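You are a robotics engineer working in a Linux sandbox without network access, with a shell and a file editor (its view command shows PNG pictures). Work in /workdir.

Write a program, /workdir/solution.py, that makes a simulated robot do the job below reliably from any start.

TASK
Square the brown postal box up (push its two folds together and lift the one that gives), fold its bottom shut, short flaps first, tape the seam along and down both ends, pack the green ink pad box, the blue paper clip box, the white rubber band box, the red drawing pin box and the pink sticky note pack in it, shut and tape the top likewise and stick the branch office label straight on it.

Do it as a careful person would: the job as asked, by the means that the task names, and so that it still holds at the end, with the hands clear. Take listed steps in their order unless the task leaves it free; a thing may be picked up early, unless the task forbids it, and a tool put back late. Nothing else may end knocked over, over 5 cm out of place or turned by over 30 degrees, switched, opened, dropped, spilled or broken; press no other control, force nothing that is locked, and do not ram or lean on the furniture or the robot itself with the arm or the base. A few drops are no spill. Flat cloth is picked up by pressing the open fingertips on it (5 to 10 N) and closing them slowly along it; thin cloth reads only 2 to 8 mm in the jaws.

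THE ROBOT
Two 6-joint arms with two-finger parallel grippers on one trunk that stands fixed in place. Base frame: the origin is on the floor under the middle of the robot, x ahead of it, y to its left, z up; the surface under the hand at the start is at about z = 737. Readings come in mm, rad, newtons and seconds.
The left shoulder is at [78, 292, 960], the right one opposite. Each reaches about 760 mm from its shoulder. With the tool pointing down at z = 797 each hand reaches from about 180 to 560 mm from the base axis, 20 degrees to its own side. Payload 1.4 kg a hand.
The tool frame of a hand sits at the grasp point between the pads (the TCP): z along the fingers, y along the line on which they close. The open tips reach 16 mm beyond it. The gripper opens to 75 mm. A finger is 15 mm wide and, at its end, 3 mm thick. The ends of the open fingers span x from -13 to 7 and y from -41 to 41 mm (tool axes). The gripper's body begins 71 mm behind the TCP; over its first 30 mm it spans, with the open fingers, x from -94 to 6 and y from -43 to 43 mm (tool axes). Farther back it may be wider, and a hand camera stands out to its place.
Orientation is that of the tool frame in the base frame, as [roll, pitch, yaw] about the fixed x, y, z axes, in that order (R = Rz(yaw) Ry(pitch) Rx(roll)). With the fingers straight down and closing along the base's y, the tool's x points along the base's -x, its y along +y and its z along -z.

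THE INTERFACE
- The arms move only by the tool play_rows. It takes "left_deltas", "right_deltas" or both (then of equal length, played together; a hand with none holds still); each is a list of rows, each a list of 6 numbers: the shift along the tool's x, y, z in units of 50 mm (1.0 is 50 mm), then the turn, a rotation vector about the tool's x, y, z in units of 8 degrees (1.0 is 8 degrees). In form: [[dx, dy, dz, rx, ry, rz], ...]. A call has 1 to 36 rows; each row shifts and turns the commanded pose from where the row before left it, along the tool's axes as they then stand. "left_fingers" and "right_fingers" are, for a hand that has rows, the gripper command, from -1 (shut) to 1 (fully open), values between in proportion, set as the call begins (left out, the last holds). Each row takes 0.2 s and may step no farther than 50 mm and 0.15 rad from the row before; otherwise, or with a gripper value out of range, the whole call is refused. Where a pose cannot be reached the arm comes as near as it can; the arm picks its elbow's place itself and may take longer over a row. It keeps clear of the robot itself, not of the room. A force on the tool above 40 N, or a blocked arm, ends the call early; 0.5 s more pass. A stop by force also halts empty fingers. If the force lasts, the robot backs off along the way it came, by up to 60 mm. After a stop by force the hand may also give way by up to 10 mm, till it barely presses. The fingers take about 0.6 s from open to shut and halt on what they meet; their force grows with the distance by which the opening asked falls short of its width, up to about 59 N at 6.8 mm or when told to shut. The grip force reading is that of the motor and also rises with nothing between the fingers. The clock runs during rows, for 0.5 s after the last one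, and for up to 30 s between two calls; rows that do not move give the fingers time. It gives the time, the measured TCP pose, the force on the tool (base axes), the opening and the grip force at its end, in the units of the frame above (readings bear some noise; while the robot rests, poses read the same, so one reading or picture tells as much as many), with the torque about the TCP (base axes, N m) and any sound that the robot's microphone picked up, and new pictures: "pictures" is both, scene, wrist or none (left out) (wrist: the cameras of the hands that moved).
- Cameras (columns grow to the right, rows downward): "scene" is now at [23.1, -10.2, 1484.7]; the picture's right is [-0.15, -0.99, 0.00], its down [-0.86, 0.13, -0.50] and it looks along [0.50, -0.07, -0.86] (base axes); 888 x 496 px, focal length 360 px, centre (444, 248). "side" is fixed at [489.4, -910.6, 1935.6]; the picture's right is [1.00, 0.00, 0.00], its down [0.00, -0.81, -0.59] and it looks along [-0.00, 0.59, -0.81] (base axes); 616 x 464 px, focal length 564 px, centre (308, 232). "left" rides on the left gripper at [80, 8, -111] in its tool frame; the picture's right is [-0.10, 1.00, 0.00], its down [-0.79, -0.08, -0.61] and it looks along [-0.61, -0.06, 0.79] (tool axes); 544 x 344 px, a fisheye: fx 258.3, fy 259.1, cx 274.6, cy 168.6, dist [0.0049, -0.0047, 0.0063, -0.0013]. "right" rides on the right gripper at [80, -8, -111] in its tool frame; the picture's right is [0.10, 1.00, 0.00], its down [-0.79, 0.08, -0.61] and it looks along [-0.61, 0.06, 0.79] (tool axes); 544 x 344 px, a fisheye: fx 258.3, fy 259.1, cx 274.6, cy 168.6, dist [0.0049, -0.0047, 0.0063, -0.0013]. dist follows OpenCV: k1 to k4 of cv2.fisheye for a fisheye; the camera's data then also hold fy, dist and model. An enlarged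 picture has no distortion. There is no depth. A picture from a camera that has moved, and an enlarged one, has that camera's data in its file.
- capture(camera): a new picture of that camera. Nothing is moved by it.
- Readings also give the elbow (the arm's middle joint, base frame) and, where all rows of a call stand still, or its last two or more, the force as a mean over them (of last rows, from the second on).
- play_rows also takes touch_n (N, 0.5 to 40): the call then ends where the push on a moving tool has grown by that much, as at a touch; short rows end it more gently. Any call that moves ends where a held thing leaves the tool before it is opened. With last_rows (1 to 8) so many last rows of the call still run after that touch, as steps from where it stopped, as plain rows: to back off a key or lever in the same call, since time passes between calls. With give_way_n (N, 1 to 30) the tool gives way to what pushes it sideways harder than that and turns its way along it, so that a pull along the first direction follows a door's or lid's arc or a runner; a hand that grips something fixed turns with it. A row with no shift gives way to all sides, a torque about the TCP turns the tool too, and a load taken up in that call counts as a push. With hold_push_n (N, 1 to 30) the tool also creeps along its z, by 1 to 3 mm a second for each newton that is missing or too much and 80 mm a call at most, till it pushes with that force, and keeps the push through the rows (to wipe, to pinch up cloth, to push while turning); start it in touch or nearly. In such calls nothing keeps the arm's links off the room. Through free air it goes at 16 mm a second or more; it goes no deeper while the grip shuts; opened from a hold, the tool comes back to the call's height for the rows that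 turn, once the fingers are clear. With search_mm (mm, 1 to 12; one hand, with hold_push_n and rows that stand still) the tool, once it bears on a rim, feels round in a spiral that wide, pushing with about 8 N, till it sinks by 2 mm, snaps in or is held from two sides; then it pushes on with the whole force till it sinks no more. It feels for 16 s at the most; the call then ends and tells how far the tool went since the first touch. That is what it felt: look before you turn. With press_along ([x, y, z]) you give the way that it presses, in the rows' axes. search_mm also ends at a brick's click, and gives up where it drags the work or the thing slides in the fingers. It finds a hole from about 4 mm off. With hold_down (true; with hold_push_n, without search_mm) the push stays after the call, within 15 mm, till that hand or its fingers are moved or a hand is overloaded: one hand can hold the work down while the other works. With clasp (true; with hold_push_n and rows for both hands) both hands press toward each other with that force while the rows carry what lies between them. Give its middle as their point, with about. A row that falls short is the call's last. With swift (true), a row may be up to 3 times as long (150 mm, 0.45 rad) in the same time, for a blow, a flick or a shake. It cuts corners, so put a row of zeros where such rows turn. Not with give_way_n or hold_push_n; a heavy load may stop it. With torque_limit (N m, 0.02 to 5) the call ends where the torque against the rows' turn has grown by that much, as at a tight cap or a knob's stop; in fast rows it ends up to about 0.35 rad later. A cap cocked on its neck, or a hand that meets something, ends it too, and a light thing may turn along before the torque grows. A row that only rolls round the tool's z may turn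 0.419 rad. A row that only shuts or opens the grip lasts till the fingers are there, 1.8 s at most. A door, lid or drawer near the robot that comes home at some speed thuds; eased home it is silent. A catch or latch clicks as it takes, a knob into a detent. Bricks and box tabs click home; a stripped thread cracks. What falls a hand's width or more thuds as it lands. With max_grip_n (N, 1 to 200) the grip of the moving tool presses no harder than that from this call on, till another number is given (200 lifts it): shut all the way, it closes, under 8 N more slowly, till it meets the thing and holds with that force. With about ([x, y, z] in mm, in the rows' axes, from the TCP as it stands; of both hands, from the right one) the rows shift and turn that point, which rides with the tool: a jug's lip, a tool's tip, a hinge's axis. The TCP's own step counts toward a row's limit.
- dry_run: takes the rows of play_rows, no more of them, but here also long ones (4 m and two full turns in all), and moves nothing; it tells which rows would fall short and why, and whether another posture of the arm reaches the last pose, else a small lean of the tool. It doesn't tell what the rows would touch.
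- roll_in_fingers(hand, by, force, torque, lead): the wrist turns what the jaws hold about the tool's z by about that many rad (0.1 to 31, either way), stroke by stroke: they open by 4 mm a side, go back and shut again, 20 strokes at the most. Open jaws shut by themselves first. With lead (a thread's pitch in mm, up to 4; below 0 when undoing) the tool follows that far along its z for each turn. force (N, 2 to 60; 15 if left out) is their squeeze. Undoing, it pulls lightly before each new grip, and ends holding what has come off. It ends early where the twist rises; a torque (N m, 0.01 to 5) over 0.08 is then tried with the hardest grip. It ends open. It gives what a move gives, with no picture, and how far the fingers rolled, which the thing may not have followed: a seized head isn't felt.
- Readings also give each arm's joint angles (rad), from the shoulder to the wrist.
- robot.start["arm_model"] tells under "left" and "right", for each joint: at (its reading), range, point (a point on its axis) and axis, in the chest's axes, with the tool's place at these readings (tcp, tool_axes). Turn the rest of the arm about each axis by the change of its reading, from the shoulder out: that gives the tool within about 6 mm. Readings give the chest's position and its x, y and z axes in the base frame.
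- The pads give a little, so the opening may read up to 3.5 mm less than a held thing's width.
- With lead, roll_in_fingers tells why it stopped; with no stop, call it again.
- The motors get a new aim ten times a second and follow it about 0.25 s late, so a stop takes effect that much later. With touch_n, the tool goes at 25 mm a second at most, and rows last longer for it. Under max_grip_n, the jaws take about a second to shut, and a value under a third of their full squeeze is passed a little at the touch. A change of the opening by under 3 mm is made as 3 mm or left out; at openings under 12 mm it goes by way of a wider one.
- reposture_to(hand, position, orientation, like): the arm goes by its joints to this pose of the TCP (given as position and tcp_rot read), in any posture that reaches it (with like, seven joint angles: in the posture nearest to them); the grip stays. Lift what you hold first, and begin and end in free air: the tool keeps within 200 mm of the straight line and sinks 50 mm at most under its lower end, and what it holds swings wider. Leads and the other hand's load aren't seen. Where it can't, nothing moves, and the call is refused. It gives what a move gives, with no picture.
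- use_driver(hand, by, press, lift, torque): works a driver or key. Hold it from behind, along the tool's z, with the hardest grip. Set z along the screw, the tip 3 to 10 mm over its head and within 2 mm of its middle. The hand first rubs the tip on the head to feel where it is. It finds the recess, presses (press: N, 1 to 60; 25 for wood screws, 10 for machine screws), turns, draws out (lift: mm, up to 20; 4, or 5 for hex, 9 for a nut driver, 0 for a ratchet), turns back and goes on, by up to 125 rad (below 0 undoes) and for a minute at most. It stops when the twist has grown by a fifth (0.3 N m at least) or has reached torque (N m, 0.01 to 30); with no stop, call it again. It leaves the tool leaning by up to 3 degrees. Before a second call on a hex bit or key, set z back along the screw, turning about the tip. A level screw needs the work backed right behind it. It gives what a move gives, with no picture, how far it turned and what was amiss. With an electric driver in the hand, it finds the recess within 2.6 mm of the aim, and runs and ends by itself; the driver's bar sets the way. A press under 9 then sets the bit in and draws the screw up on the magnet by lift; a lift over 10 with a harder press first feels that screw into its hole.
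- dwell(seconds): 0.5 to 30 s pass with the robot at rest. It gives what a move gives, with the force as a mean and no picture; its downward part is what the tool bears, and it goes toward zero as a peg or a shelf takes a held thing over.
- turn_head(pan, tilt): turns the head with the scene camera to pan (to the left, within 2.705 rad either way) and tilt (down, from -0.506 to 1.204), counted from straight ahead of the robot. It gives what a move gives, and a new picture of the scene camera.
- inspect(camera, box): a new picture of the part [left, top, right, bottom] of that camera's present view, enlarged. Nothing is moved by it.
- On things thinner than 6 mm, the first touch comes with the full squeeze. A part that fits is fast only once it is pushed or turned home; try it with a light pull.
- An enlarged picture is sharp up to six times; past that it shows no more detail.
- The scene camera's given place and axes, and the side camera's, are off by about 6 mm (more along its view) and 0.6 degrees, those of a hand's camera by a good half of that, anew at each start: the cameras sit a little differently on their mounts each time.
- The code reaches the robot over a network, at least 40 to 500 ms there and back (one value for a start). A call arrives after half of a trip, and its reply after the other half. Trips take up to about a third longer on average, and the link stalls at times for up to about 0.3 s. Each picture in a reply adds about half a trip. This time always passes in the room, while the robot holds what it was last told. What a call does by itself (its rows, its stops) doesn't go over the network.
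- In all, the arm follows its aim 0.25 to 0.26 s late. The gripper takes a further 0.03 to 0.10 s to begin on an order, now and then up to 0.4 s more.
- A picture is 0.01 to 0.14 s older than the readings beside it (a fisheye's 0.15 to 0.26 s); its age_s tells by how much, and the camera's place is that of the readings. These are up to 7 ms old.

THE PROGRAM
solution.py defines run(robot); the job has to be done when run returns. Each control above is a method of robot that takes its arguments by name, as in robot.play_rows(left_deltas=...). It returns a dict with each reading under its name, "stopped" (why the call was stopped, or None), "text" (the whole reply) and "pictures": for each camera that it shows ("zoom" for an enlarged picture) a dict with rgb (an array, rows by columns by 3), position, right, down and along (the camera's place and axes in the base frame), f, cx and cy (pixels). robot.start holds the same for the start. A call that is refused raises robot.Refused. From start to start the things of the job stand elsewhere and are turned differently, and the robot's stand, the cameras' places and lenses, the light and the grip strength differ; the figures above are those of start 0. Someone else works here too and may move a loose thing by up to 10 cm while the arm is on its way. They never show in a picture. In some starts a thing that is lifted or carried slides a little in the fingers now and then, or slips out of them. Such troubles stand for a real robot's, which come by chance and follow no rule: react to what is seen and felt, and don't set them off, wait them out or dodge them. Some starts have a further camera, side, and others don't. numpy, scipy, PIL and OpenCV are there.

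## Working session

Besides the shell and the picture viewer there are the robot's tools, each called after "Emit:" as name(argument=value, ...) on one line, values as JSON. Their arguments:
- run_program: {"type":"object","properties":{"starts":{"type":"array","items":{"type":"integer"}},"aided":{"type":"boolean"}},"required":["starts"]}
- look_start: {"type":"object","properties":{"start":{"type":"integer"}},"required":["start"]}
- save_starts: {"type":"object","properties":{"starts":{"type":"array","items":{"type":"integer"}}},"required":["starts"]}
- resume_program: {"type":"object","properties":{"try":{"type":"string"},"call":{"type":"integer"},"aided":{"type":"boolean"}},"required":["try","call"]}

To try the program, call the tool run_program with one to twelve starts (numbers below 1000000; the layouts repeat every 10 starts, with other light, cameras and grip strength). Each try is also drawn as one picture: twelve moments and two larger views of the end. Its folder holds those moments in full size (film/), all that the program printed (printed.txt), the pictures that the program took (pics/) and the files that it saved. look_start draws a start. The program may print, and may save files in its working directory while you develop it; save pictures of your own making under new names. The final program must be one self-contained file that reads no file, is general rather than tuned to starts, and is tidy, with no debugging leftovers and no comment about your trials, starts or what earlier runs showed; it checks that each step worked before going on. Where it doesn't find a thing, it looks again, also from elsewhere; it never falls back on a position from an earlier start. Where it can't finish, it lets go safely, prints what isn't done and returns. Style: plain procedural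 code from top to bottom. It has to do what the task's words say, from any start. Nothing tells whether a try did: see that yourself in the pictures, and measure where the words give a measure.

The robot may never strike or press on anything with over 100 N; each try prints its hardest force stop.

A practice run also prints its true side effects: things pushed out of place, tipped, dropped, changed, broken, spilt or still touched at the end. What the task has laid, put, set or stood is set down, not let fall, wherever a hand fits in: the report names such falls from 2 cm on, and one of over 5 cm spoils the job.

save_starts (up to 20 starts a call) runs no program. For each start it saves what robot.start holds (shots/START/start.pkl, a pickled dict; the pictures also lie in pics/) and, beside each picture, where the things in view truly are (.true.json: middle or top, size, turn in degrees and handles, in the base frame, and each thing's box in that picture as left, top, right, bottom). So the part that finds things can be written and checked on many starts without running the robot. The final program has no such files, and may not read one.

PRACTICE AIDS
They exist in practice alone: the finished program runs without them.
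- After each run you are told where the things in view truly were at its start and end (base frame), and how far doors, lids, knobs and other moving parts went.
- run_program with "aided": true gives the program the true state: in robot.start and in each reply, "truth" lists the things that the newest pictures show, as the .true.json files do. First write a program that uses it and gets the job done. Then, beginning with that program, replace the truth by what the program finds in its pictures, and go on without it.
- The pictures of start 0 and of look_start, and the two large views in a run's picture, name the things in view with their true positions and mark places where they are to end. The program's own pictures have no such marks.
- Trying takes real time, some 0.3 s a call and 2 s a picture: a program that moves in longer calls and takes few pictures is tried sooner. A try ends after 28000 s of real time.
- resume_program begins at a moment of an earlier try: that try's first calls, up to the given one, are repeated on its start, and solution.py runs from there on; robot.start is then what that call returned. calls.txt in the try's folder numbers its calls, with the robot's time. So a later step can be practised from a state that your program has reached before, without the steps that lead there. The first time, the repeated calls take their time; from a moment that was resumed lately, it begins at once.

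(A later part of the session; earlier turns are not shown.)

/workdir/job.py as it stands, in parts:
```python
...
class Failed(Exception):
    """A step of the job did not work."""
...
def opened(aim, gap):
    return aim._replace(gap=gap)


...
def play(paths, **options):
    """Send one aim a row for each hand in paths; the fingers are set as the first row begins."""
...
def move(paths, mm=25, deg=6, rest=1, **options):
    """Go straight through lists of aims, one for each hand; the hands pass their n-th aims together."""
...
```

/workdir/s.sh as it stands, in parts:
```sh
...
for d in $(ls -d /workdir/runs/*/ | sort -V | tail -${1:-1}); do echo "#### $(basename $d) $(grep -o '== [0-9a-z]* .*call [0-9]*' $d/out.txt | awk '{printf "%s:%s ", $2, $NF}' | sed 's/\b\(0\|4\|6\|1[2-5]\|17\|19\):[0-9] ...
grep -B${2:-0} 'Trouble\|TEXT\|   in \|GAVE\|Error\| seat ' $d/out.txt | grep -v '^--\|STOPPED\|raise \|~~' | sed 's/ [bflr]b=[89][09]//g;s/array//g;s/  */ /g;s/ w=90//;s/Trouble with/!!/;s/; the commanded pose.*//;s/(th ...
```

Emit:
resume_program(try="115_start132", call=53, aided=true)

```text
start 132: the program ran to its end; ended at 243 s after 29 calls; force stops 0; side effects: none; picture: runs/120_start132/film.png
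truly, at the start (base frame, mm): green ink pad box middle [392.0, 503.0, 752.0], turned -75.0 degrees; brown postal box inside top [412.0, 206.0, 812.0], turned -76.0 degrees; blue paper clip box middle [286.0, 475.0, 754.0], turned -75.0 degrees; white rubber band box middle [481.0, 433.0, 756.0], turned -75.0 degrees; red drawing pin box middle [305.0, 387.0, 755.0], turned -75.0 degrees; pink sticky note pack middle [390.0, 409.0, 757.0], turned -75.0 degrees; branch office label middle [580.0, -300.0, 809.0], turned -52.0 degrees; brown postal box back bottom flap middle [405.0, 50.0, 744.0], turned to 0.0 degrees (shut 90.0, open 0.0); goods board middle [382.0, 454.0, 737.0], turned -75.0 degrees; brown postal box left bottom flap middle [364.0, 230.0, 742.0], turned to 0.0 degrees (shut 90.0, open 0.0); brown postal box front bottom flap middle [369.0, 195.0, 735.0], turned to 0.0 degrees (shut 90.0, open 0.0); brown postal box back wall middle [486.0, 70.0, 744.0], turned to 178.0 degrees (shut 90.0, open 0.0); brown postal box left wall middle [442.0, 249.0, 742.0], turned to 2.0 degrees (shut 90.0, open 0.0); red tape gun middle [519.0, -138.0, 762.0], turned 13.0 degrees; brown postal box left top flap middle [519.0, 269.0, 742.0], turned to 0.0 degrees (shut 90.0, open 0.0); brown postal box back top flap middle [567.0, 90.0, 744.0], turned to 0.0 degrees (shut 90.0, open 0.0)
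truly, at the end (base frame, mm): brown postal box middle [344.0, 167.0, 855.0], turned -107.0 degrees; green ink pad box middle [392.0, 503.0, 752.0], turned -75.0 degrees; brown postal box inside top [417.0, 144.0, 895.0], turned -107.0 degrees; blue paper clip box middle [286.0, 475.0, 754.0], turned -75.0 degrees; white rubber band box middle [481.0, 433.0, 756.0], turned -75.0 degrees; red drawing pin box middle [305.0, 387.0, 755.0], turned -75.0 degrees; pink sticky note pack middle [390.0, 409.0, 757.0], turned -75.0 degrees; branch office label middle [580.0, -300.0, 809.0], turned -52.0 degrees; brown postal box front bottom flap middle [344.0, 167.0, 939.0], turned to 0.1 degrees (shut 90.0, open 0.0); brown postal box right bottom flap middle [380.0, 28.0, 935.0], turned to 0.9 degrees (shut 90.0, open 0.0); brown postal box left bottom flap middle [447.0, 240.0, 935.0], turned to 1.4 degrees (shut 90.0, open 0.0); brown postal box back bottom flap middle [482.0, 101.0, 939.0], turned to 1.3 degrees (shut 90.0, open 0.0); brown postal box right wall middle [380.0, 27.0, 855.0], turned to 81.4 degrees (shut 90.0, open 0.0); brown postal box left wall middle [447.0, 240.0, 855.0], turned to 81.4 degrees (shut 90.0, open 0.0); brown postal box back wall middle [483.0, 100.0, 855.0], turned to 98.6 degrees (shut 90.0, open 0.0); brown postal box front top flap middle [345.0, 167.0, 771.0], turned to 1.1 degrees (shut 90.0, open 0.0)
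truly, parts that move: brown postal box back bottom flap turns from 90 (shut) to 0 (open) degrees: 0 at the start, 0 to 1.5 on the way, 1.3 at the end; brown postal box left bottom flap turns from 90 (shut) to 0 (open) degrees: 0 at the start, 0 to 1.6 on the way, 1.4 at the end; brown postal box front bottom flap turns from 90 (shut) to 0 (open) degrees: 0 at the start, -0.1 to 0.1 on the way, 0.1 at the end; brown postal box back wall turns from 90 (shut) to 0 (open) degrees: 178 at the start, 96.2 to 178 on the way, 98.6 at the end; brown postal box left wall turns from 90 (shut) to 0 (open) degrees: 2 at the start, 2 to 83.8 on the way, 81.4 at the end; brown postal box left top flap turns from 90 (shut) to 0 (open) degrees: 0 at the start, 0 to 0 on the way, 0 at the end; brown postal box back top flap turns from 90 (shut) to 0 (open) degrees: 0 at the start, 0 to 0.5 on the way, 0.5 at the end; brown postal box right bottom flap turns from 90 (shut) to 0 (open) degrees: -0 at the start, -0 to 0.9 on the way, 0.9 at the end
```

Emit:
resume_program(try="115_start132", call=356, aided=true)

```text
start 132: the program ran to its end; ended at 1042 s after 31 calls; force stops 0; side effects: none; picture: runs/121_start132/film.png
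truly, at the start (base frame, mm): green ink pad box middle [392.0, 503.0, 752.0], turned -75.0 degrees; brown postal box inside top [412.0, 206.0, 812.0], turned -76.0 degrees; blue paper clip box middle [286.0, 475.0, 754.0], turned -75.0 degrees; white rubber band box middle [481.0, 433.0, 756.0], turned -75.0 degrees; red drawing pin box middle [305.0, 387.0, 755.0], turned -75.0 degrees; pink sticky note pack middle [390.0, 409.0, 757.0], turned -75.0 degrees; branch office label middle [580.0, -300.0, 809.0], turned -52.0 degrees; brown postal box back bottom flap middle [405.0, 50.0, 744.0], turned to 0.0 degrees (shut 90.0, open 0.0); goods board middle [382.0, 454.0, 737.0], turned -75.0 degrees; brown postal box left bottom flap middle [364.0, 230.0, 742.0], turned to 0.0 degrees (shut 90.0, open 0.0); brown postal box front bottom flap middle [369.0, 195.0, 735.0], turned to 0.0 degrees (shut 90.0, open 0.0); brown postal box back wall middle [486.0, 70.0, 744.0], turned to 178.0 degrees (shut 90.0, open 0.0); brown postal box left wall middle [442.0, 249.0, 742.0], turned to 2.0 degrees (shut 90.0, open 0.0); red tape gun middle [519.0, -138.0, 762.0], turned 13.0 degrees; brown postal box left top flap middle [519.0, 269.0, 742.0], turned to 0.0 degrees (shut 90.0, open 0.0); brown postal box back top flap middle [567.0, 90.0, 744.0], turned to 0.0 degrees (shut 90.0, open 0.0)
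truly, at the end (base frame, mm): brown postal box middle [543.0, 184.0, 781.0], turned -109.0 degrees; green ink pad box middle [474.0, 146.0, 782.0], turned 161.0 degrees; brown postal box inside top [471.0, 209.0, 741.0], turned -109.0 degrees; blue paper clip box middle [441.0, 216.0, 752.0], turned 160.0 degrees; red drawing pin box middle [504.0, 207.0, 753.0], turned 160.0 degrees; pink sticky note pack middle [414.0, 155.0, 757.0], turned 161.0 degrees; branch office label middle [580.0, -300.0, 809.0], turned -52.0 degrees; brown postal box back top flap middle [398.0, 234.0, 865.0], turned to 0.4 degrees (shut 90.0, open 0.0); brown postal box right top flap middle [434.0, 104.0, 861.0], turned to 1.0 degrees (shut 90.0, open 0.0); brown postal box front top flap middle [544.0, 184.0, 865.0], turned to -1.4 degrees (shut 90.0, open 0.0); brown postal box left top flap middle [508.0, 314.0, 861.0], turned to 1.2 degrees (shut 90.0, open 0.0); brown postal box back wall middle [398.0, 234.0, 781.0], turned to 90.3 degrees (shut 90.0, open 0.0); brown postal box right wall middle [433.0, 104.0, 781.0], turned to 89.7 degrees (shut 90.0, open 0.0); brown postal box back bottom flap middle [434.0, 222.0, 735.0], turned to 90.1 degrees (shut 90.0, open 0.0); brown postal box left wall middle [508.0, 315.0, 781.0], turned to 89.7 degrees (shut 90.0, open 0.0); brown postal box right bottom flap middle [446.0, 140.0, 739.0], turned to 89.8 degrees (shut 90.0, open 0.0)
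truly, parts that move: brown postal box back bottom flap turns from 90 (shut) to 0 (open) degrees: 0 at the start, 0 to 90.1 on the way, 90.1 at the end; brown postal box left bottom flap turns from 90 (shut) to 0 (open) degrees: 0 at the start, 0 to 89.8 on the way, 89.8 at the end; brown postal box front bottom flap turns from 90 (shut) to 0 (open) degrees: 0 at the start, 0 to 90.1 on the way, 90.1 at the end; brown postal box back wall turns from 90 (shut) to 0 (open) degrees: 178 at the start, 90.3 to 178 on the way, 90.3 at the end; brown postal box left wall turns from 90 (shut) to 0 (open) degrees: 2 at the start, 2 to 89.7 on the way, 89.7 at the end; brown postal box left top flap turns from 90 (shut) to 0 (open) degrees: 0 at the start, -0.4 to 1.2 on the way, 1.2 at the end; brown postal box back top flap turns from 90 (shut) to 0 (open) degrees: 0 at the start, -0.7 to 0.9 on the way, 0.4 at the end; brown postal box front top flap turns from 90 (shut) to 0 (open) degrees: -1.5 at the start, -1.5 to -1.4 on the way, -1.4 at the end
```

```bash
cd /workdir && cat runs/12[01]_start132/out.txt | grep -v "moved \[ *-\?[01]  *-\?[01]  *-\?[01]\]" | sed 's/ [bflr]b=[89][09]//g;s/  */ /g' | cut -c1-150
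```

```text
resumed /workdir/runs/115_start132/state_03_54_t169.7.pkl
== 3 t call 53 t 169.7
flap 3 14.703829054176033 left
 box [444 56 1 78 0 0 0 0] moved [25 5 14] q 0.18 62 true [11.2 12.1 0.4] yaw-0.6 w=78
flap 4 13.7137741655133 right
 box [415 91 19 83 0 0 0 0] moved [-14 -9 7] q 0.23 71 true [9.3 2.9 0.4] yaw-0.4 w=82
flap 2 10.548761345357207 right
 box [403 137 -17 82 0 0 0 0] moved [-6 -3 1] q 0.22 80 true [12.1 10.8 0.4] yaw-0.4 w=81
flap 1 -23.186507300490405 left
 ease -23
FAILED the arms have no room or reach for the next move
ENOUGH Error
resumed /workdir/runs/115_start132/state_16_357_t966.2.pkl
== 16 t call 356 t 966.2
flap 3 52.71259612026523 left
 box [484 129 -14 90 0 0 -1 -1] moved [5 6 2] q 0.22 365 true [10.5 -0.2 0.5] yaw-0.5 w=89
flap 4 29.355983178244117 left
 box [492 168 7 90 0 0 -1 -1] moved [ 3 -4 -2] q 0.27 374 true [ 9.9 -4.3 0.5] yaw-0.3 w=89
flap 2 23.888876727943085 right
380 TEXT ["right hand out of reach, approached as far as the arm can: row 1 (row 1: the arm can't take that pose from this posture; short by 0.0 mm an
FAILED an arm did not follow its aim
flap 1 5.028134360552684 left
 box [460 213 -19 90 0 0 -1 -1] moved [-32 44 -26] q 0.25 385 true [11.4 0.6 0.6] yaw-0.6 w=89
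 ease -17
FAILED the arms have no room or reach for the next move
ENOUGH Error
heard 178:r 180:rrr 185:rrr 186:rr 187:snap
```

```bash
cd /workdir && grep -A2 "can't take that pose" runs/{09,10,11,12}*/out.txt | grep -v "Trouble\|^--" | sed "s/hand out of reach, approached as far as the arm can//;s/the arm can't take that pose from this posture//;s/runs.//;s/.out.txt//" | cut -c1-150 | head -50; sed -n '/^37[5-9] \|^38[0-2] /p' runs/121_start132/calls.txt
```

```text
098_start11:318 TEXT ["right : row 1 (row 1: ; short by 0.0 mm and 0.052 rad)"]
098_start11-319   in tape_seam put_back set_down move play
102_start21:327 TEXT ["right : row 1 (row 1: ; short by 0.0 mm and 0.052 rad)"]
102_start21-328   in tape_seam put_back set_down move play
115_start131:195 TEXT ["right : row 1 (row 1: ; short by 0.0 mm and 0.07 rad)"]
115_start131-196   in tape_seam put_back set_down move play
115_start131:507 TEXT ["right : row 1 (row 1: ; short by 0.0 mm and 0.052 rad)"]
115_start131-508   in tape_seam put_back set_down move play
121_start132:380 TEXT ["right : row 1 (row 1: ; short by 0.0 mm and 0.052 rad)"]
121_start132-FAILED an arm did not follow its aim
121_start132-flap 1 5.028134360552684 left
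375 1016.7 s play_rows
376 1017.2 s inspect
377 1020.3 s play_rows
378 1023.9 s play_rows
379 1027.4 s play_rows
380 1029.4 s play_rows
381 1030.4 s reposture_to
382 1031.5 s play_rows
```

```bash
cd /workdir && ./ed <<'EOF'
sub('20','''    for hand, aims in paths.items():
        if aims[-1].gap is not None:
''','''    opening = any((aims[-1].gap or 0) > S.arm[hand].gap for hand, aims in paths.items())
    for hand, aims in paths.items():
        if aims[-1].gap is not None:
''')
sub('20','''        if lost:
            raise Failed(stopped)''','''        if opening and not stopped and "short by 0.0 mm" in S.reply["text"] and len(sources) <= 36:  # the wrist was under strain
            return play({hand: paths.get(hand, [meant[hand]])[-1:] for hand in HANDS}, **options)
        if lost:
            raise Failed(stopped)''')
sub('70','''    with contextlib.suppress(Strayed):
        move({hand: [aim, opened(aim, grip.gap)]}, rest=2)
''','''    move({hand: [aim, opened(aim, grip.gap)]}, rest=2)
''')
EOF
grep -h -B3 "did not come along" runs/1[01]*/out.txt | grep -v "^--\|Trouble" | sed 's/ [bflr]b=[89][09]//g;s/  */ /g' | cut -c1-170 | tail -24; grep -c "did not come along" runs/1[01]*/out.txt | grep -v ":0"
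```

```text
 box [432 1 -11 90 2 0 3 1] moved [2 3 0] q 0.24 322 true [-4.1 3.4 2.9] yaw+0.4 w=89
 span 7.0 span 3.5 span 1.4 span 1.9327 carried [ 7.2 -28.6 2.8] yaw-12.8 w=89 | l[-6 6 -9]F[-2 -9 0] r[ 15 -10 -4]F[0 4 3] 
 box [433 -39 -25 90 2 0 3 1] moved [ 22 -11 -16] q 0.31 330 true [-4.6 5.3 2.9] yaw+0.3 w=89
 box [450 -41 -12 90 1 1 0 0] moved [1 1 0] q 0.21 349 true [ 3.1 -0.3 1.6] yaw-0.2 w=89
 span 7.9 span 3.2 span 1.2 span 1.3354 carried [ 39.2 -15.9 1.6] yaw-11.9 w=89 | l[-7 0 -6]F[-1 -7 0] r[ 8 -11 -3]F[2 7 2] 
 box [481 -67 -25 90 1 1 0 0] moved [ 28 -21 -19] q 0.27 357 true [3.2 2.7 1.6] yaw+0.5 w=89
 box [454 -46 -5 90 0 0 0 0] moved [1 1 0] q 0.26 240 true [4.4 0.5 2.4] yaw-0.4 w=89
 span 1.8 span -4.1 span -12.5 span -11.9245 carried [ 3.6 62.6 4.5] yaw-18.6 w=89 | l[-12 -6 -7]F[-2 -4 2] r[8 1 5]F[3 6 0] 
 box [458 14 -24 90 0 0 0 0] moved [ 62 -23 -29] q 0.29 248 true [3.9 2.6 2.3] yaw-0.2 w=89
 box [455 -47 -11 90 3 2 -2 0] moved [0 1 0] q 0.26 389 true [4.3 0.5 2.4] yaw+0.1 w=89
 span 6.3 span 2.7 span -0.8 span -1.3394 carried [ 36.6 -12.3 2.3] yaw-12.5 w=89 | l[-10 -1 -8]F[-3 -6 0] r[ 9 -10 -3]F[1 5 3] 
 box [483 -66 -23 90 3 2 -2 0] moved [ 31 -22 -18] q 0.24 397 true [4.9 2.8 2.4] yaw-0.4 w=89
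 box [373 -7 -7 90 2 6 0 -1] moved [1 0 0] q 0.24 309 true [2.7 1.9 2.1] yaw-0.0 w=90 ft=5
 span 7.8 span 3.8 span 2.3 span -45.0314 carried [ -1.6 -62.5 2.1] yaw+9.0 w=90 ft=5 | l[ 14 -13 15]F[0 1 1] r[-26 21 8]F[-1 2 -1] 
 box [358 -69 2 90 2 6 0 -1] moved [-96 -25 8] q 0.21 317 true [3.7 0.9 2.2] yaw-0.1 w=90 ft=5
 box [372 -7 -7 90 2 6 0 -1] moved [1 0 0] q 0.24 308 true [2.8 1.9 2.1] yaw+0.0 w=90 ft=5
 span 7.7 span 3.8 span 2.1 span -42.7313 carried [ -2.4 -62.5 2.1] yaw+10.2 w=90 ft=5 | l[ 12 -11 13]F[0 0 1] r[-25 21 8]F[-1 2 -1] 
 box [356 -70 3 90 2 6 0 -1] moved [-97 -25 9] q 0.22 316 true [3.6 0.6 2.2] yaw+0.1 w=90 ft=5
 box [453 -46 -9 91 -1 -1 2 -1] moved [0 1 0] q 0.27 353 true [3.1 1.5 2.1] yaw+0.2 w=90
 span 2.3 span -2.8 span -5.0 span -5.3358 carried [69.9 26.2 2.1] yaw-6.3 w=90 | l[-13 -4 -11]F[-3 -5 1] r[ 21 -13 6]F[0 8 1] 
 box [524 -30 -16 91 -1 -1 2 -1] moved [ 61 -24 -17] q 0.31 361 true [3.1 0.9 2.2] yaw+0.3 w=90
 box [534 188 26 90 90 90 90 90] moved [0 2 0] q 0.26 232 true [ 0.3 -2.8 2. ] yaw+0.5 w=89
 span -6.1 span -9.6 span -5.9 span -8.3237 carried [ 49.3 -12.1 4.4] yaw-29.5 w=89 | l[-5 -7 -2]F[-1 -5 2] r[9 0 4]F[-1 5 2] 
 box [580 200 -4 90 90 90 90 90] moved [ 51 -15 -20] q 0.30 240 true [ 2.5 -1.4 2.1] yaw-0.2 w=89
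runs/102_start29/out.txt:1
runs/105_start106/out.txt:1
runs/109_start116/out.txt:2
runs/110_start126/out.txt:1
runs/114_start126/out.txt:2
runs/115_start124/out.txt:1
```

```bash
cd /workdir && ls && wc -l src/*.py && head -5 solution.py && cat ed && cat mocks.sh
```

```text
__pycache__
build.py
dev.py
ed
ends.py
exp.py
final.py
final_solution.py
full.py
job.py
l.sh
last.sh
lib.py
lint.py
lu.py
mock.py
mocks.sh
mont.py
off.py
old
outs.sh
pics
runs
s.sh
shots
solution.py
src
start0
stress.py
sub.py
t.py
t1.py
t2.py
v
vf.py
which.py
wrapper.py
x.sh
    93 src/00_basics.py
   112 src/10_arm.py
   159 src/20_motion.py
   170 src/30_plan.py
    90 src/40_camera.py
   112 src/45_survey.py
   115 src/50_fit.py
   299 src/55_things.py
   141 src/60_square.py
   281 src/62_carry.py
   218 src/64_fold.py
   306 src/70_tape.py
    98 src/75_pack.py
   143 src/80_label.py
   120 src/90_main.py
  2457 total
import sys,os; sys.path.insert(0,'/workdir'); sys.dont_write_bytecode=True
os.environ.setdefault('OMP_NUM_THREADS','1')
import dev
def run(robot): dev.run(robot)
#!/bin/bash
# ed: python edit script on stdin, then build and lint
cd /workdir; (echo "from sub import *"; cat) > /tmp/e.py; PYTHONPATH=/workdir python3 /tmp/e.py && python3 build.py && python3 lint.py
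#!/bin/bash
cd /workdir; echo ${@:-0 1 2 3 4 5 6 7 8 9} | tr ' ' '\n' | OMP_NUM_THREADS=1 OPENBLAS_NUM_THREADS=1 xargs -P2 -I{} sh -c 'python3 mock.py $V {} > /tmp/mock_{}.txt 2>&1'
for n in ${@:-0 1 2 3 4 5 6 7 8 9}; do grep -v ' pack .*} $' /tmp/mock_$n.txt | grep -v '^    \|^  File' | grep -v "s {'lself': -2} $" | awk '!/pack_next/||!s[$NF]++' | grep -v ' square_up\|  sim '; done
```

```bash
cd /workdir && cat src/62_carry.py
```

```text
# ---------------------------------------------------------------- turning and tipping the box between both hands

def middle(box):
    """The height of the walls' middle over the table."""
    return 78.5 if box.lying else 47.3 if box.lower_flaps else 121.5


def limp(box):
    """Whether the box is still a mere tube, which shears."""
    return not box.lower_flaps and box.angles[2] < 20


def moved(box, place, tip=0):
    """The box as it will be at another place, tipped away from the robot by 0, 90 or 180 degrees."""
    box = SimpleNamespace(**{**vars(box), "place": place})
    if tip and not box.lying:
        box.lower_flaps, box.angles = 90, 90 * WALLS
    box.lying ^= tip == 90
    return box


def within_table(points):
    """How far points lie within what is known of the table."""
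    return min(cv2.pointPolygonTest(S.table_top, (float(x), float(y)), True) for x, y, _ in points)


LATTICE = np.mgrid[-1:1:5j, -1:1:7j, -1:1:5j].reshape(3, -1).T


def box_room(box, poses):
    """The room that the box has at these poses of its middle, the last of them on the table."""
    low, high = extent(box)
    body = (low + high) / 2 + LATTICE * (high - low) / 2 - middle(box) * Z
    swept = np.array([centre + body @ R.T for centre, R in poses])
    return min(room_round(swept, ("box",), 5).min(), within_table(swept[-1, [0, 4, 30, 34, -35, -31, -5, -1]]) + 45)


def sweep(box, place, tip):
    """The box's poses on its way to a place, and the room that it has on this way."""
    end, poses = moved(box, place, tip), []
    for share in np.linspace(0, 1, 7):
        x, y, _, yaw = box.place + (place - box.place) * share
        height = middle(box) * cos(tip * share) + middle(end) * sin(tip * share)
        poses.append((vec(x, y, S.table + height), turn(Z, yaw) @ turn(Y, tip * share)))
    return poses, box_room(box, poses[1:]) + max(5, 8 - box_room(box, poses[:1]))


def plan_pinch(poses, point, side, heading, dip, hand):
    """A hand pinches a flap that points along -x in the first of these poses, and takes it through the others."""
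    tool = pointing(side * heading, 0, -90 * side)
    held = [Aim(centre + R @ point, R @ turn(Y, max(dip - 15 * i, 0)) @ tool, gap=0) for i, (centre, R) in enumerate(poses)]
    free = [[opened(shifted(held[end], -back * poses[end][1][:, 0]), 44) for back in (62, 0)] for end in (0, -1)]
    lifted = [shifted(aim, 8 * Z) for aim in held[1:]]
    return rate({hand: free[0] + held[:1] + lifted + [pushing(held[-1], -1.5 * Z)] + free[1][::-1]}, ("box",), hand)


def plan_raising(box, place):
    """One hand pinches the upper flap of the lying box and stands it on its far end."""
    poses, room = sweep(box, place, 90)
    flap = vec(-88, -150 * cos(box.angles[0]), 150 * sin(box.angles[0]) - 73)
    styles = by_preference((25, 40, 10, 52), (0, 10, 20), (0, 40), HANDS[::-1]) if room > -4 else []
    plan = easiest(plan_pinch(poses, flap - SIDE[hand] * along * Y, SIDE[hand], heading, dip, hand) for heading, dip, along, hand in styles)
    return plan._replace(ease=min(plan.ease, room))


def plan_leading(box, place):
    """One hand leads the standing box by one of its upright flaps."""
    poses, room = sweep(box, place, 0)

    def plans(spin, distance, along):
        turned = [(centre, R @ turn(Z, spin) @ turn(Y, 90)) for centre, R in poses]
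        for heading, side, hand in itertools.product((35, 55, 15), (1, -1), HANDS):
            yield plan_pinch(turned, vec(-88, -side * along, distance), side, heading, 0, hand)
    flaps = zip(box.angles[1:], ((0, 77, 25), (180, 77, 25), (90, 112, 0), (-90, 112, 0)))
    plan = easiest((plan for angle, flap in flaps if angle < 12 and room > -4 for plan in plans(*flap)), enough=5)
    return plan._replace(ease=min(plan.ease, room))


def wall_tools(hand, grips, swinging):
    """The ways in which a hand can set its shut fingertips on a wall.

    They grip the card only if they stand nearly square to it, and let it swing only if they touch it with a corner.
    """
    inward, rolls = SIDE[hand] * Y, range(-30, 151, 15)
    slants = range(25, 76, 10) if not grips else (17,) if swinging else (8, 17)
    spins = vec(-35, -15, 15, 35, 145, 165, 195, 215) if grips and swinging else np.arange(0, 360, 30)
    tools = np.array([axes(cos(slant) * inward + sin(slant) * (cos(roll) * X - sin(roll) * Z), inward) for slant in slants for roll in rolls])
    tools = (tools[:, None] @ turn(Z, spins[:, None])).reshape(-1, 3, 3)
    balls, radii = (HAND_BALLS[:, :3] - TIP) @ tools.transpose(0, 2, 1), HAND_BALLS[:, 3]
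    return tools[((balls @ inward + radii < 0) | (balls @ Z - radii > 85) & (not swinging)).all(1)]


def corner_tools(hand, spin):
    """The ways in which a hand can set its open fingers astride the corner of the upright box that lies spin off its y axis."""
    inward, leans = SIDE[hand] * Y, (-0.05, 0.15, 0.35, 0.6, 0.9, 1.3, 1.8)
    pointings = [unit(a * (inward + X) + b * (inward - X) - Z) for a in leans for b in leans]
    tools = np.array([axes(z, np.cross(across, z)) for z in pointings for across in (X, -X)])
    balls = np.vstack([HAND_BALLS] + [(FINGER_BALLS[3:] + vec(0, 22, 0, 0)) * vec(1, side, 1, 1) for side in (1, -1)])
    centres = ((balls[:, :3] - TIP) @ tools.transpose(0, 2, 1) - 118 * inward + 75 * Z) @ turn(Z, spin).T
    return tools[(distance(Solid(NIL, np.eye(3), vec(78.5, 113.5, 160)), centres) - balls[:, 3]).min(1) > -6]


# Of two hands on opposite walls, one has to grip; the other merely pushes.
SLIDING_TOOLS, SWINGING_TOOLS = [[{hand: wall_tools(hand, hand == gripping, swinging) for hand in HANDS} for gripping in HANDS]
                                 for swinging in (False, True)]
CORNER_TOOLS = {spin: {hand: corner_tools(hand, spin) for hand in HANDS} for spin in (-33, 33)}


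def plan_clasp(stations, room, tools, spin, width, force=7, opening=0):
    """Both hands squeeze the box between them, along its y axis turned by spin, and take the point midway through the stations."""
    stations = np.array(stations[:1] * 2 + stations + stations[-1:] * 2)
    turns, free = turn(Z, stations[:, 3:] + spin), np.pad(np.zeros(len(stations) - 4), 2, "linear_ramp", end_values=2)[:, None]
    plan = Plan(min(room, 12), {})
    for hand in sorted(HANDS, key=lambda hand: len(tools[hand])):
        inwards, R, best = turns @ (SIDE[hand] * Y), turns @ tools[hand][:, None], Plan(-np.inf, {})
        points = stations[:, :3] - inwards * (width / 2 + 1.5) - (free > 1) * (16 * inwards + (14 + opening) * R[..., 2])
        corners = vec(0, 0, 15) + vec(8, 3, 0) * np.tanh(8 * SIDE[hand] * tools[hand][:, 1])
        margins = joints_at(hand, points - dot(R, corners[:, None, None]), R)[1].min(1)
        for i in np.argsort(-margins)[:40]:
            if min(margins[i], plan.ease) <= max(best.ease, -8):
                break
            aims = [Aim(*pose, corners[i], opening) for pose in zip(points[i], R[i], force * inwards * (free == 0))]
            best = easiest((best, rate({hand: aims}, ("box",))), np.inf)
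        plan = Plan(min(plan.ease, best.ease), {**plan.paths, **best.paths})
        if plan.ease < -8:
            break
    return plan


def plan_dragging(box, place):
    """Shut fingertips press lightly on the flat or half open box and draw it along."""
    def plan(heading, dip, hand, near):
        touch = Aim(vec(-near, 85 - 150 * cos(box.angles[0]), 7 + 150 * sin(box.angles[0])), pointing(SIDE[hand] * heading, dip), -4 * Z, TIP, 0)
        here, there = aim_on(box.place, touch), aim_on(place, touch)
        pulling = pushing(there, there.force + 2 * unit(there.p - here.p))
        return rate({hand: [over(here, 40), over(here, 0), here, pulling, over(there, 0), over(there, 40)]}, ("box", "table"))
    plan = easiest(itertools.starmap(plan, by_preference((20, -20, 60), (80, 75), HANDS, (0, 35, 100 * (box.angles[0] < 6)))))
    return plan._replace(ease=min(plan.ease, sweep(box, place, 0)[1]))


def plan_sliding(box, place):
    """The standing box is led by a flap while it is limp, between two walls once its bottom is folded, and best by two corners once that is taped."""
    if box.lying:
        return plan_dragging(box, place)
    if limp(box):
        return plan_leading(box, place)
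    poses, room = sweep(box, place, 0)
    stations = [np.r_[centre + (28 if box.lower_flaps else 12) * Z, azimuth(R[:, 0])] for centre, R in poses]
    taped = box.lower_flaps or box.angles[1] == 90
    by_corners = easiest(plan_clasp(stations, room, tools, spin, 230, opening=44) for spin, tools in CORNER_TOOLS.items() if taped)
    if by_corners.ease >= min(room, 2):
        return by_corners
    stations[-1][3] += np.clip(place[3] - box.place[3], -2, 2)  # it lags as it is turned
    ways = ((0, 227, 10 if box.lower_flaps else 8), (-90, 157, 7), (90, 157, 7))
    by_walls = easiest(plan_clasp(stations, room, tools, *way) for way in ways for tools in SLIDING_TOOLS)
    if box.lower_flaps:  # the fingertips may slip on the walls of a heavy box
        by_walls = by_walls._replace(ease=min(by_walls.ease, 0))
    clasp = easiest((by_corners, by_walls))
    return clasp if clasp.ease > -3 else easiest((clasp, plan_leading(box, place)))


def plan_overturning(box, place):
    """Lifted off its middle by shut fingertips, the box swings past its side. It is then rolled over its bottom edge."""
    arc = [vec(-105, 0, 190)] + [vec(143 * sin(angle) - 78.5, 0, 143 * cos(angle)) for angle in (-8, 8, 22, 36, 50, 63)]
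    stations = [np.r_[spot_on(box.place, vec(-50, 0, middle(box) - 22)), box.place[3]]] + [np.r_[spot_on(place, point), place[3]] for point in arc]
    room = sweep(box, place, 0)[1]
    return easiest(plan_clasp(stations, room, tools, 0, 227, 9) for tools in SWINGING_TOOLS)


MOVES = {0: plan_sliding, 90: plan_raising, 180: plan_overturning}


def best_place(near, sway, *eases, tries=500):
    """A place about as far as sway from near, at which the least of these measures of ease is high enough, or highest."""
    random, leaders, eases = S.random, [Plan(-np.inf, {}, near)] * 4, list(eases)
    for attempt in range(tries):
        refining = attempt > tries / 5 and attempt % 2
        centre = leaders[random.integers(4)].choice if refining else near
        place, least = centre + sway * random.normal(size=4) * random.choice((0.1, 0.3) if refining else (1, 1.8)) * min(1, attempt / 40), np.inf
        rival = next((i for i, leader in enumerate(leaders) if (abs(leader.choice - place) <= sway).all()), -1)
        for ease in eases:
            least = min(least, ease(place))
            if least <= leaders[rival].ease:
                break
        else:
            leaders[rival] = Plan(least, {}, place)
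            leaders.sort(key=lambda leader: -leader.ease)
        if leaders[0].ease >= 10 - 5 * attempt / tries:
            break
    return leaders[0]


def place_for(yaw, uses, tip=0):
    """A place about where the box lay flat, at which the plans in uses are easy; if tip is given, it is tipped there."""
    eases = [lambda place, use=use: use(moved(S.box, place, tip)).ease for use in (plan_standing, *uses)]
    eases += [lambda place: MOVES[tip](S.box, place).ease] * bool(tip)
    if S.box.lying and not tip:  # it can only be drawn along as it lies
        return feasible(best_place(S.box.place, vec(35, 25, 0, 0), *eases, tries=200))
    return feasible(best_place(np.r_[S.home[:3], yaw], vec(45, 55, 0, 15), *eases))


def plan_standing(box):
    return Plan(box_room(box, [(box.place[:3] + middle(box) * Z, turn(Z, box.place[3]))]), {})


def next_stage(goal):
    """The goal, or a place on the way to it, to which the box can be slid in one move."""
    def first_leg(place):
        return plan_sliding(S.box, place).ease

    def second_leg(place):
        return plan_sliding(moved(S.box, place), goal).ease

    def headway(place):
        return (norm((goal - here) * (1, 1, 0, 2)) - norm((goal - place) * (1, 1, 0, 2))) / 4 - 8

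    here, sway = S.box.place, vec(30, 30, 0, 10 * (not S.box.lying))
    places = [here + (goal - here) * share for share in (1, 0.55, 0.35)]
    stage = easiest((Plan(first_leg(place), {}, place) for place in places), enough=4)
    if stage.ease < 2:
        stage = easiest((stage, best_place(places[1], sway, first_leg, second_leg, tries=60)))
    if stage.ease < -2:
        stage = easiest((stage, best_place(places[2], sway, headway, first_leg, tries=120)))
    return feasible(stage).choice


def bring_box(yaw, *uses, enough=5):
    """Slide the box, in stages if need be, to a place where the plans in uses are easy; yaw is about how it has to stand."""
    goal, overshoot, nudges = None, 0, 0
    for _ in range(7):
        ease = min(use(S.box).ease for use in uses)
        if ease < enough:
            goal = goal or place_for(yaw, uses)
        if ease >= enough or ease >= max(min(goal.ease - 3, 3) - 2 * nudges, -3):
            feasible(Plan(ease, {}))  # DEV
            return
        stage = next_stage(goal.choice - overshoot)
        nudge = norm(stage - S.box.place) < 25
        carry(stage)
        overshoot, nudges = np.clip(S.box.place - stage, -8, 8) * nudge, nudges + nudge
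    raise Failed("the box did not get to where it can be worked on")


def carry(place, tip=0):
    """Take the box to a place, tipping it on the way, and see how it has come to stand."""
    paths = approach(lambda: MOVES[tip](S.box, place), 12 * WALLS * limp(S.box))
    start, stances = S.box.place, [moved(S.box, place, angle) for angle in range(0, tip + 1, 90)]
    if len(paths) == 2:
        carry_clasped(paths)
    elif tip or not S.box.lying:
        carry_pinched(paths)
    else:
        move(part(paths, 1), mm=9)
    note_box(**vars(stances[-1]))
    look_at_box(12 * WALLS * limp(S.box), others=stances[:-1])
    if not tip and norm(S.box.place - place) > max(15, 0.7 * norm(start - place)):
        raise Failed("the box did not come along")


def carry_clasped(paths):
    width = norm(paths["left"][1].p - paths["right"][1].p) - 2
    for first, end, rest in ((1, 3, 1), (3, 4, 4), (4, 7, 0), (7, -2, 2)):
        move(part(paths, first, end), mm=9, deg=4, rest=rest)
        print("   span %.1f" % (span() - width), end="")  # DEV
        if not -16 < span() - width < 16 + paths["left"][0].gap / 3:
            break
    trace("carried")  # DEV
    holds = {hand: S.arm[hand].aim for hand in HANDS}
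    move({hand: [shifted(aim, NIL), shifted(aim, -16 * unit(aim.force) - (14 + aim.gap) * aim.R[:, 2])] for hand, aim in holds.items()}, mm=12)


def carry_pinched(paths):
    hand, = paths
    move(part(paths, 1, 2), mm=15)
    fingers(hand, 0, rows=5, max_grip_n=25)
    gripped = 1 < gap(hand) < 9
    if gripped:
        move(part(paths, 3, -2), mm=14, deg=5)
    trace("raised")  # DEV
    fingers(hand, 44)
    move({hand: [paths[hand][-1 if gripped else 0]]})
```

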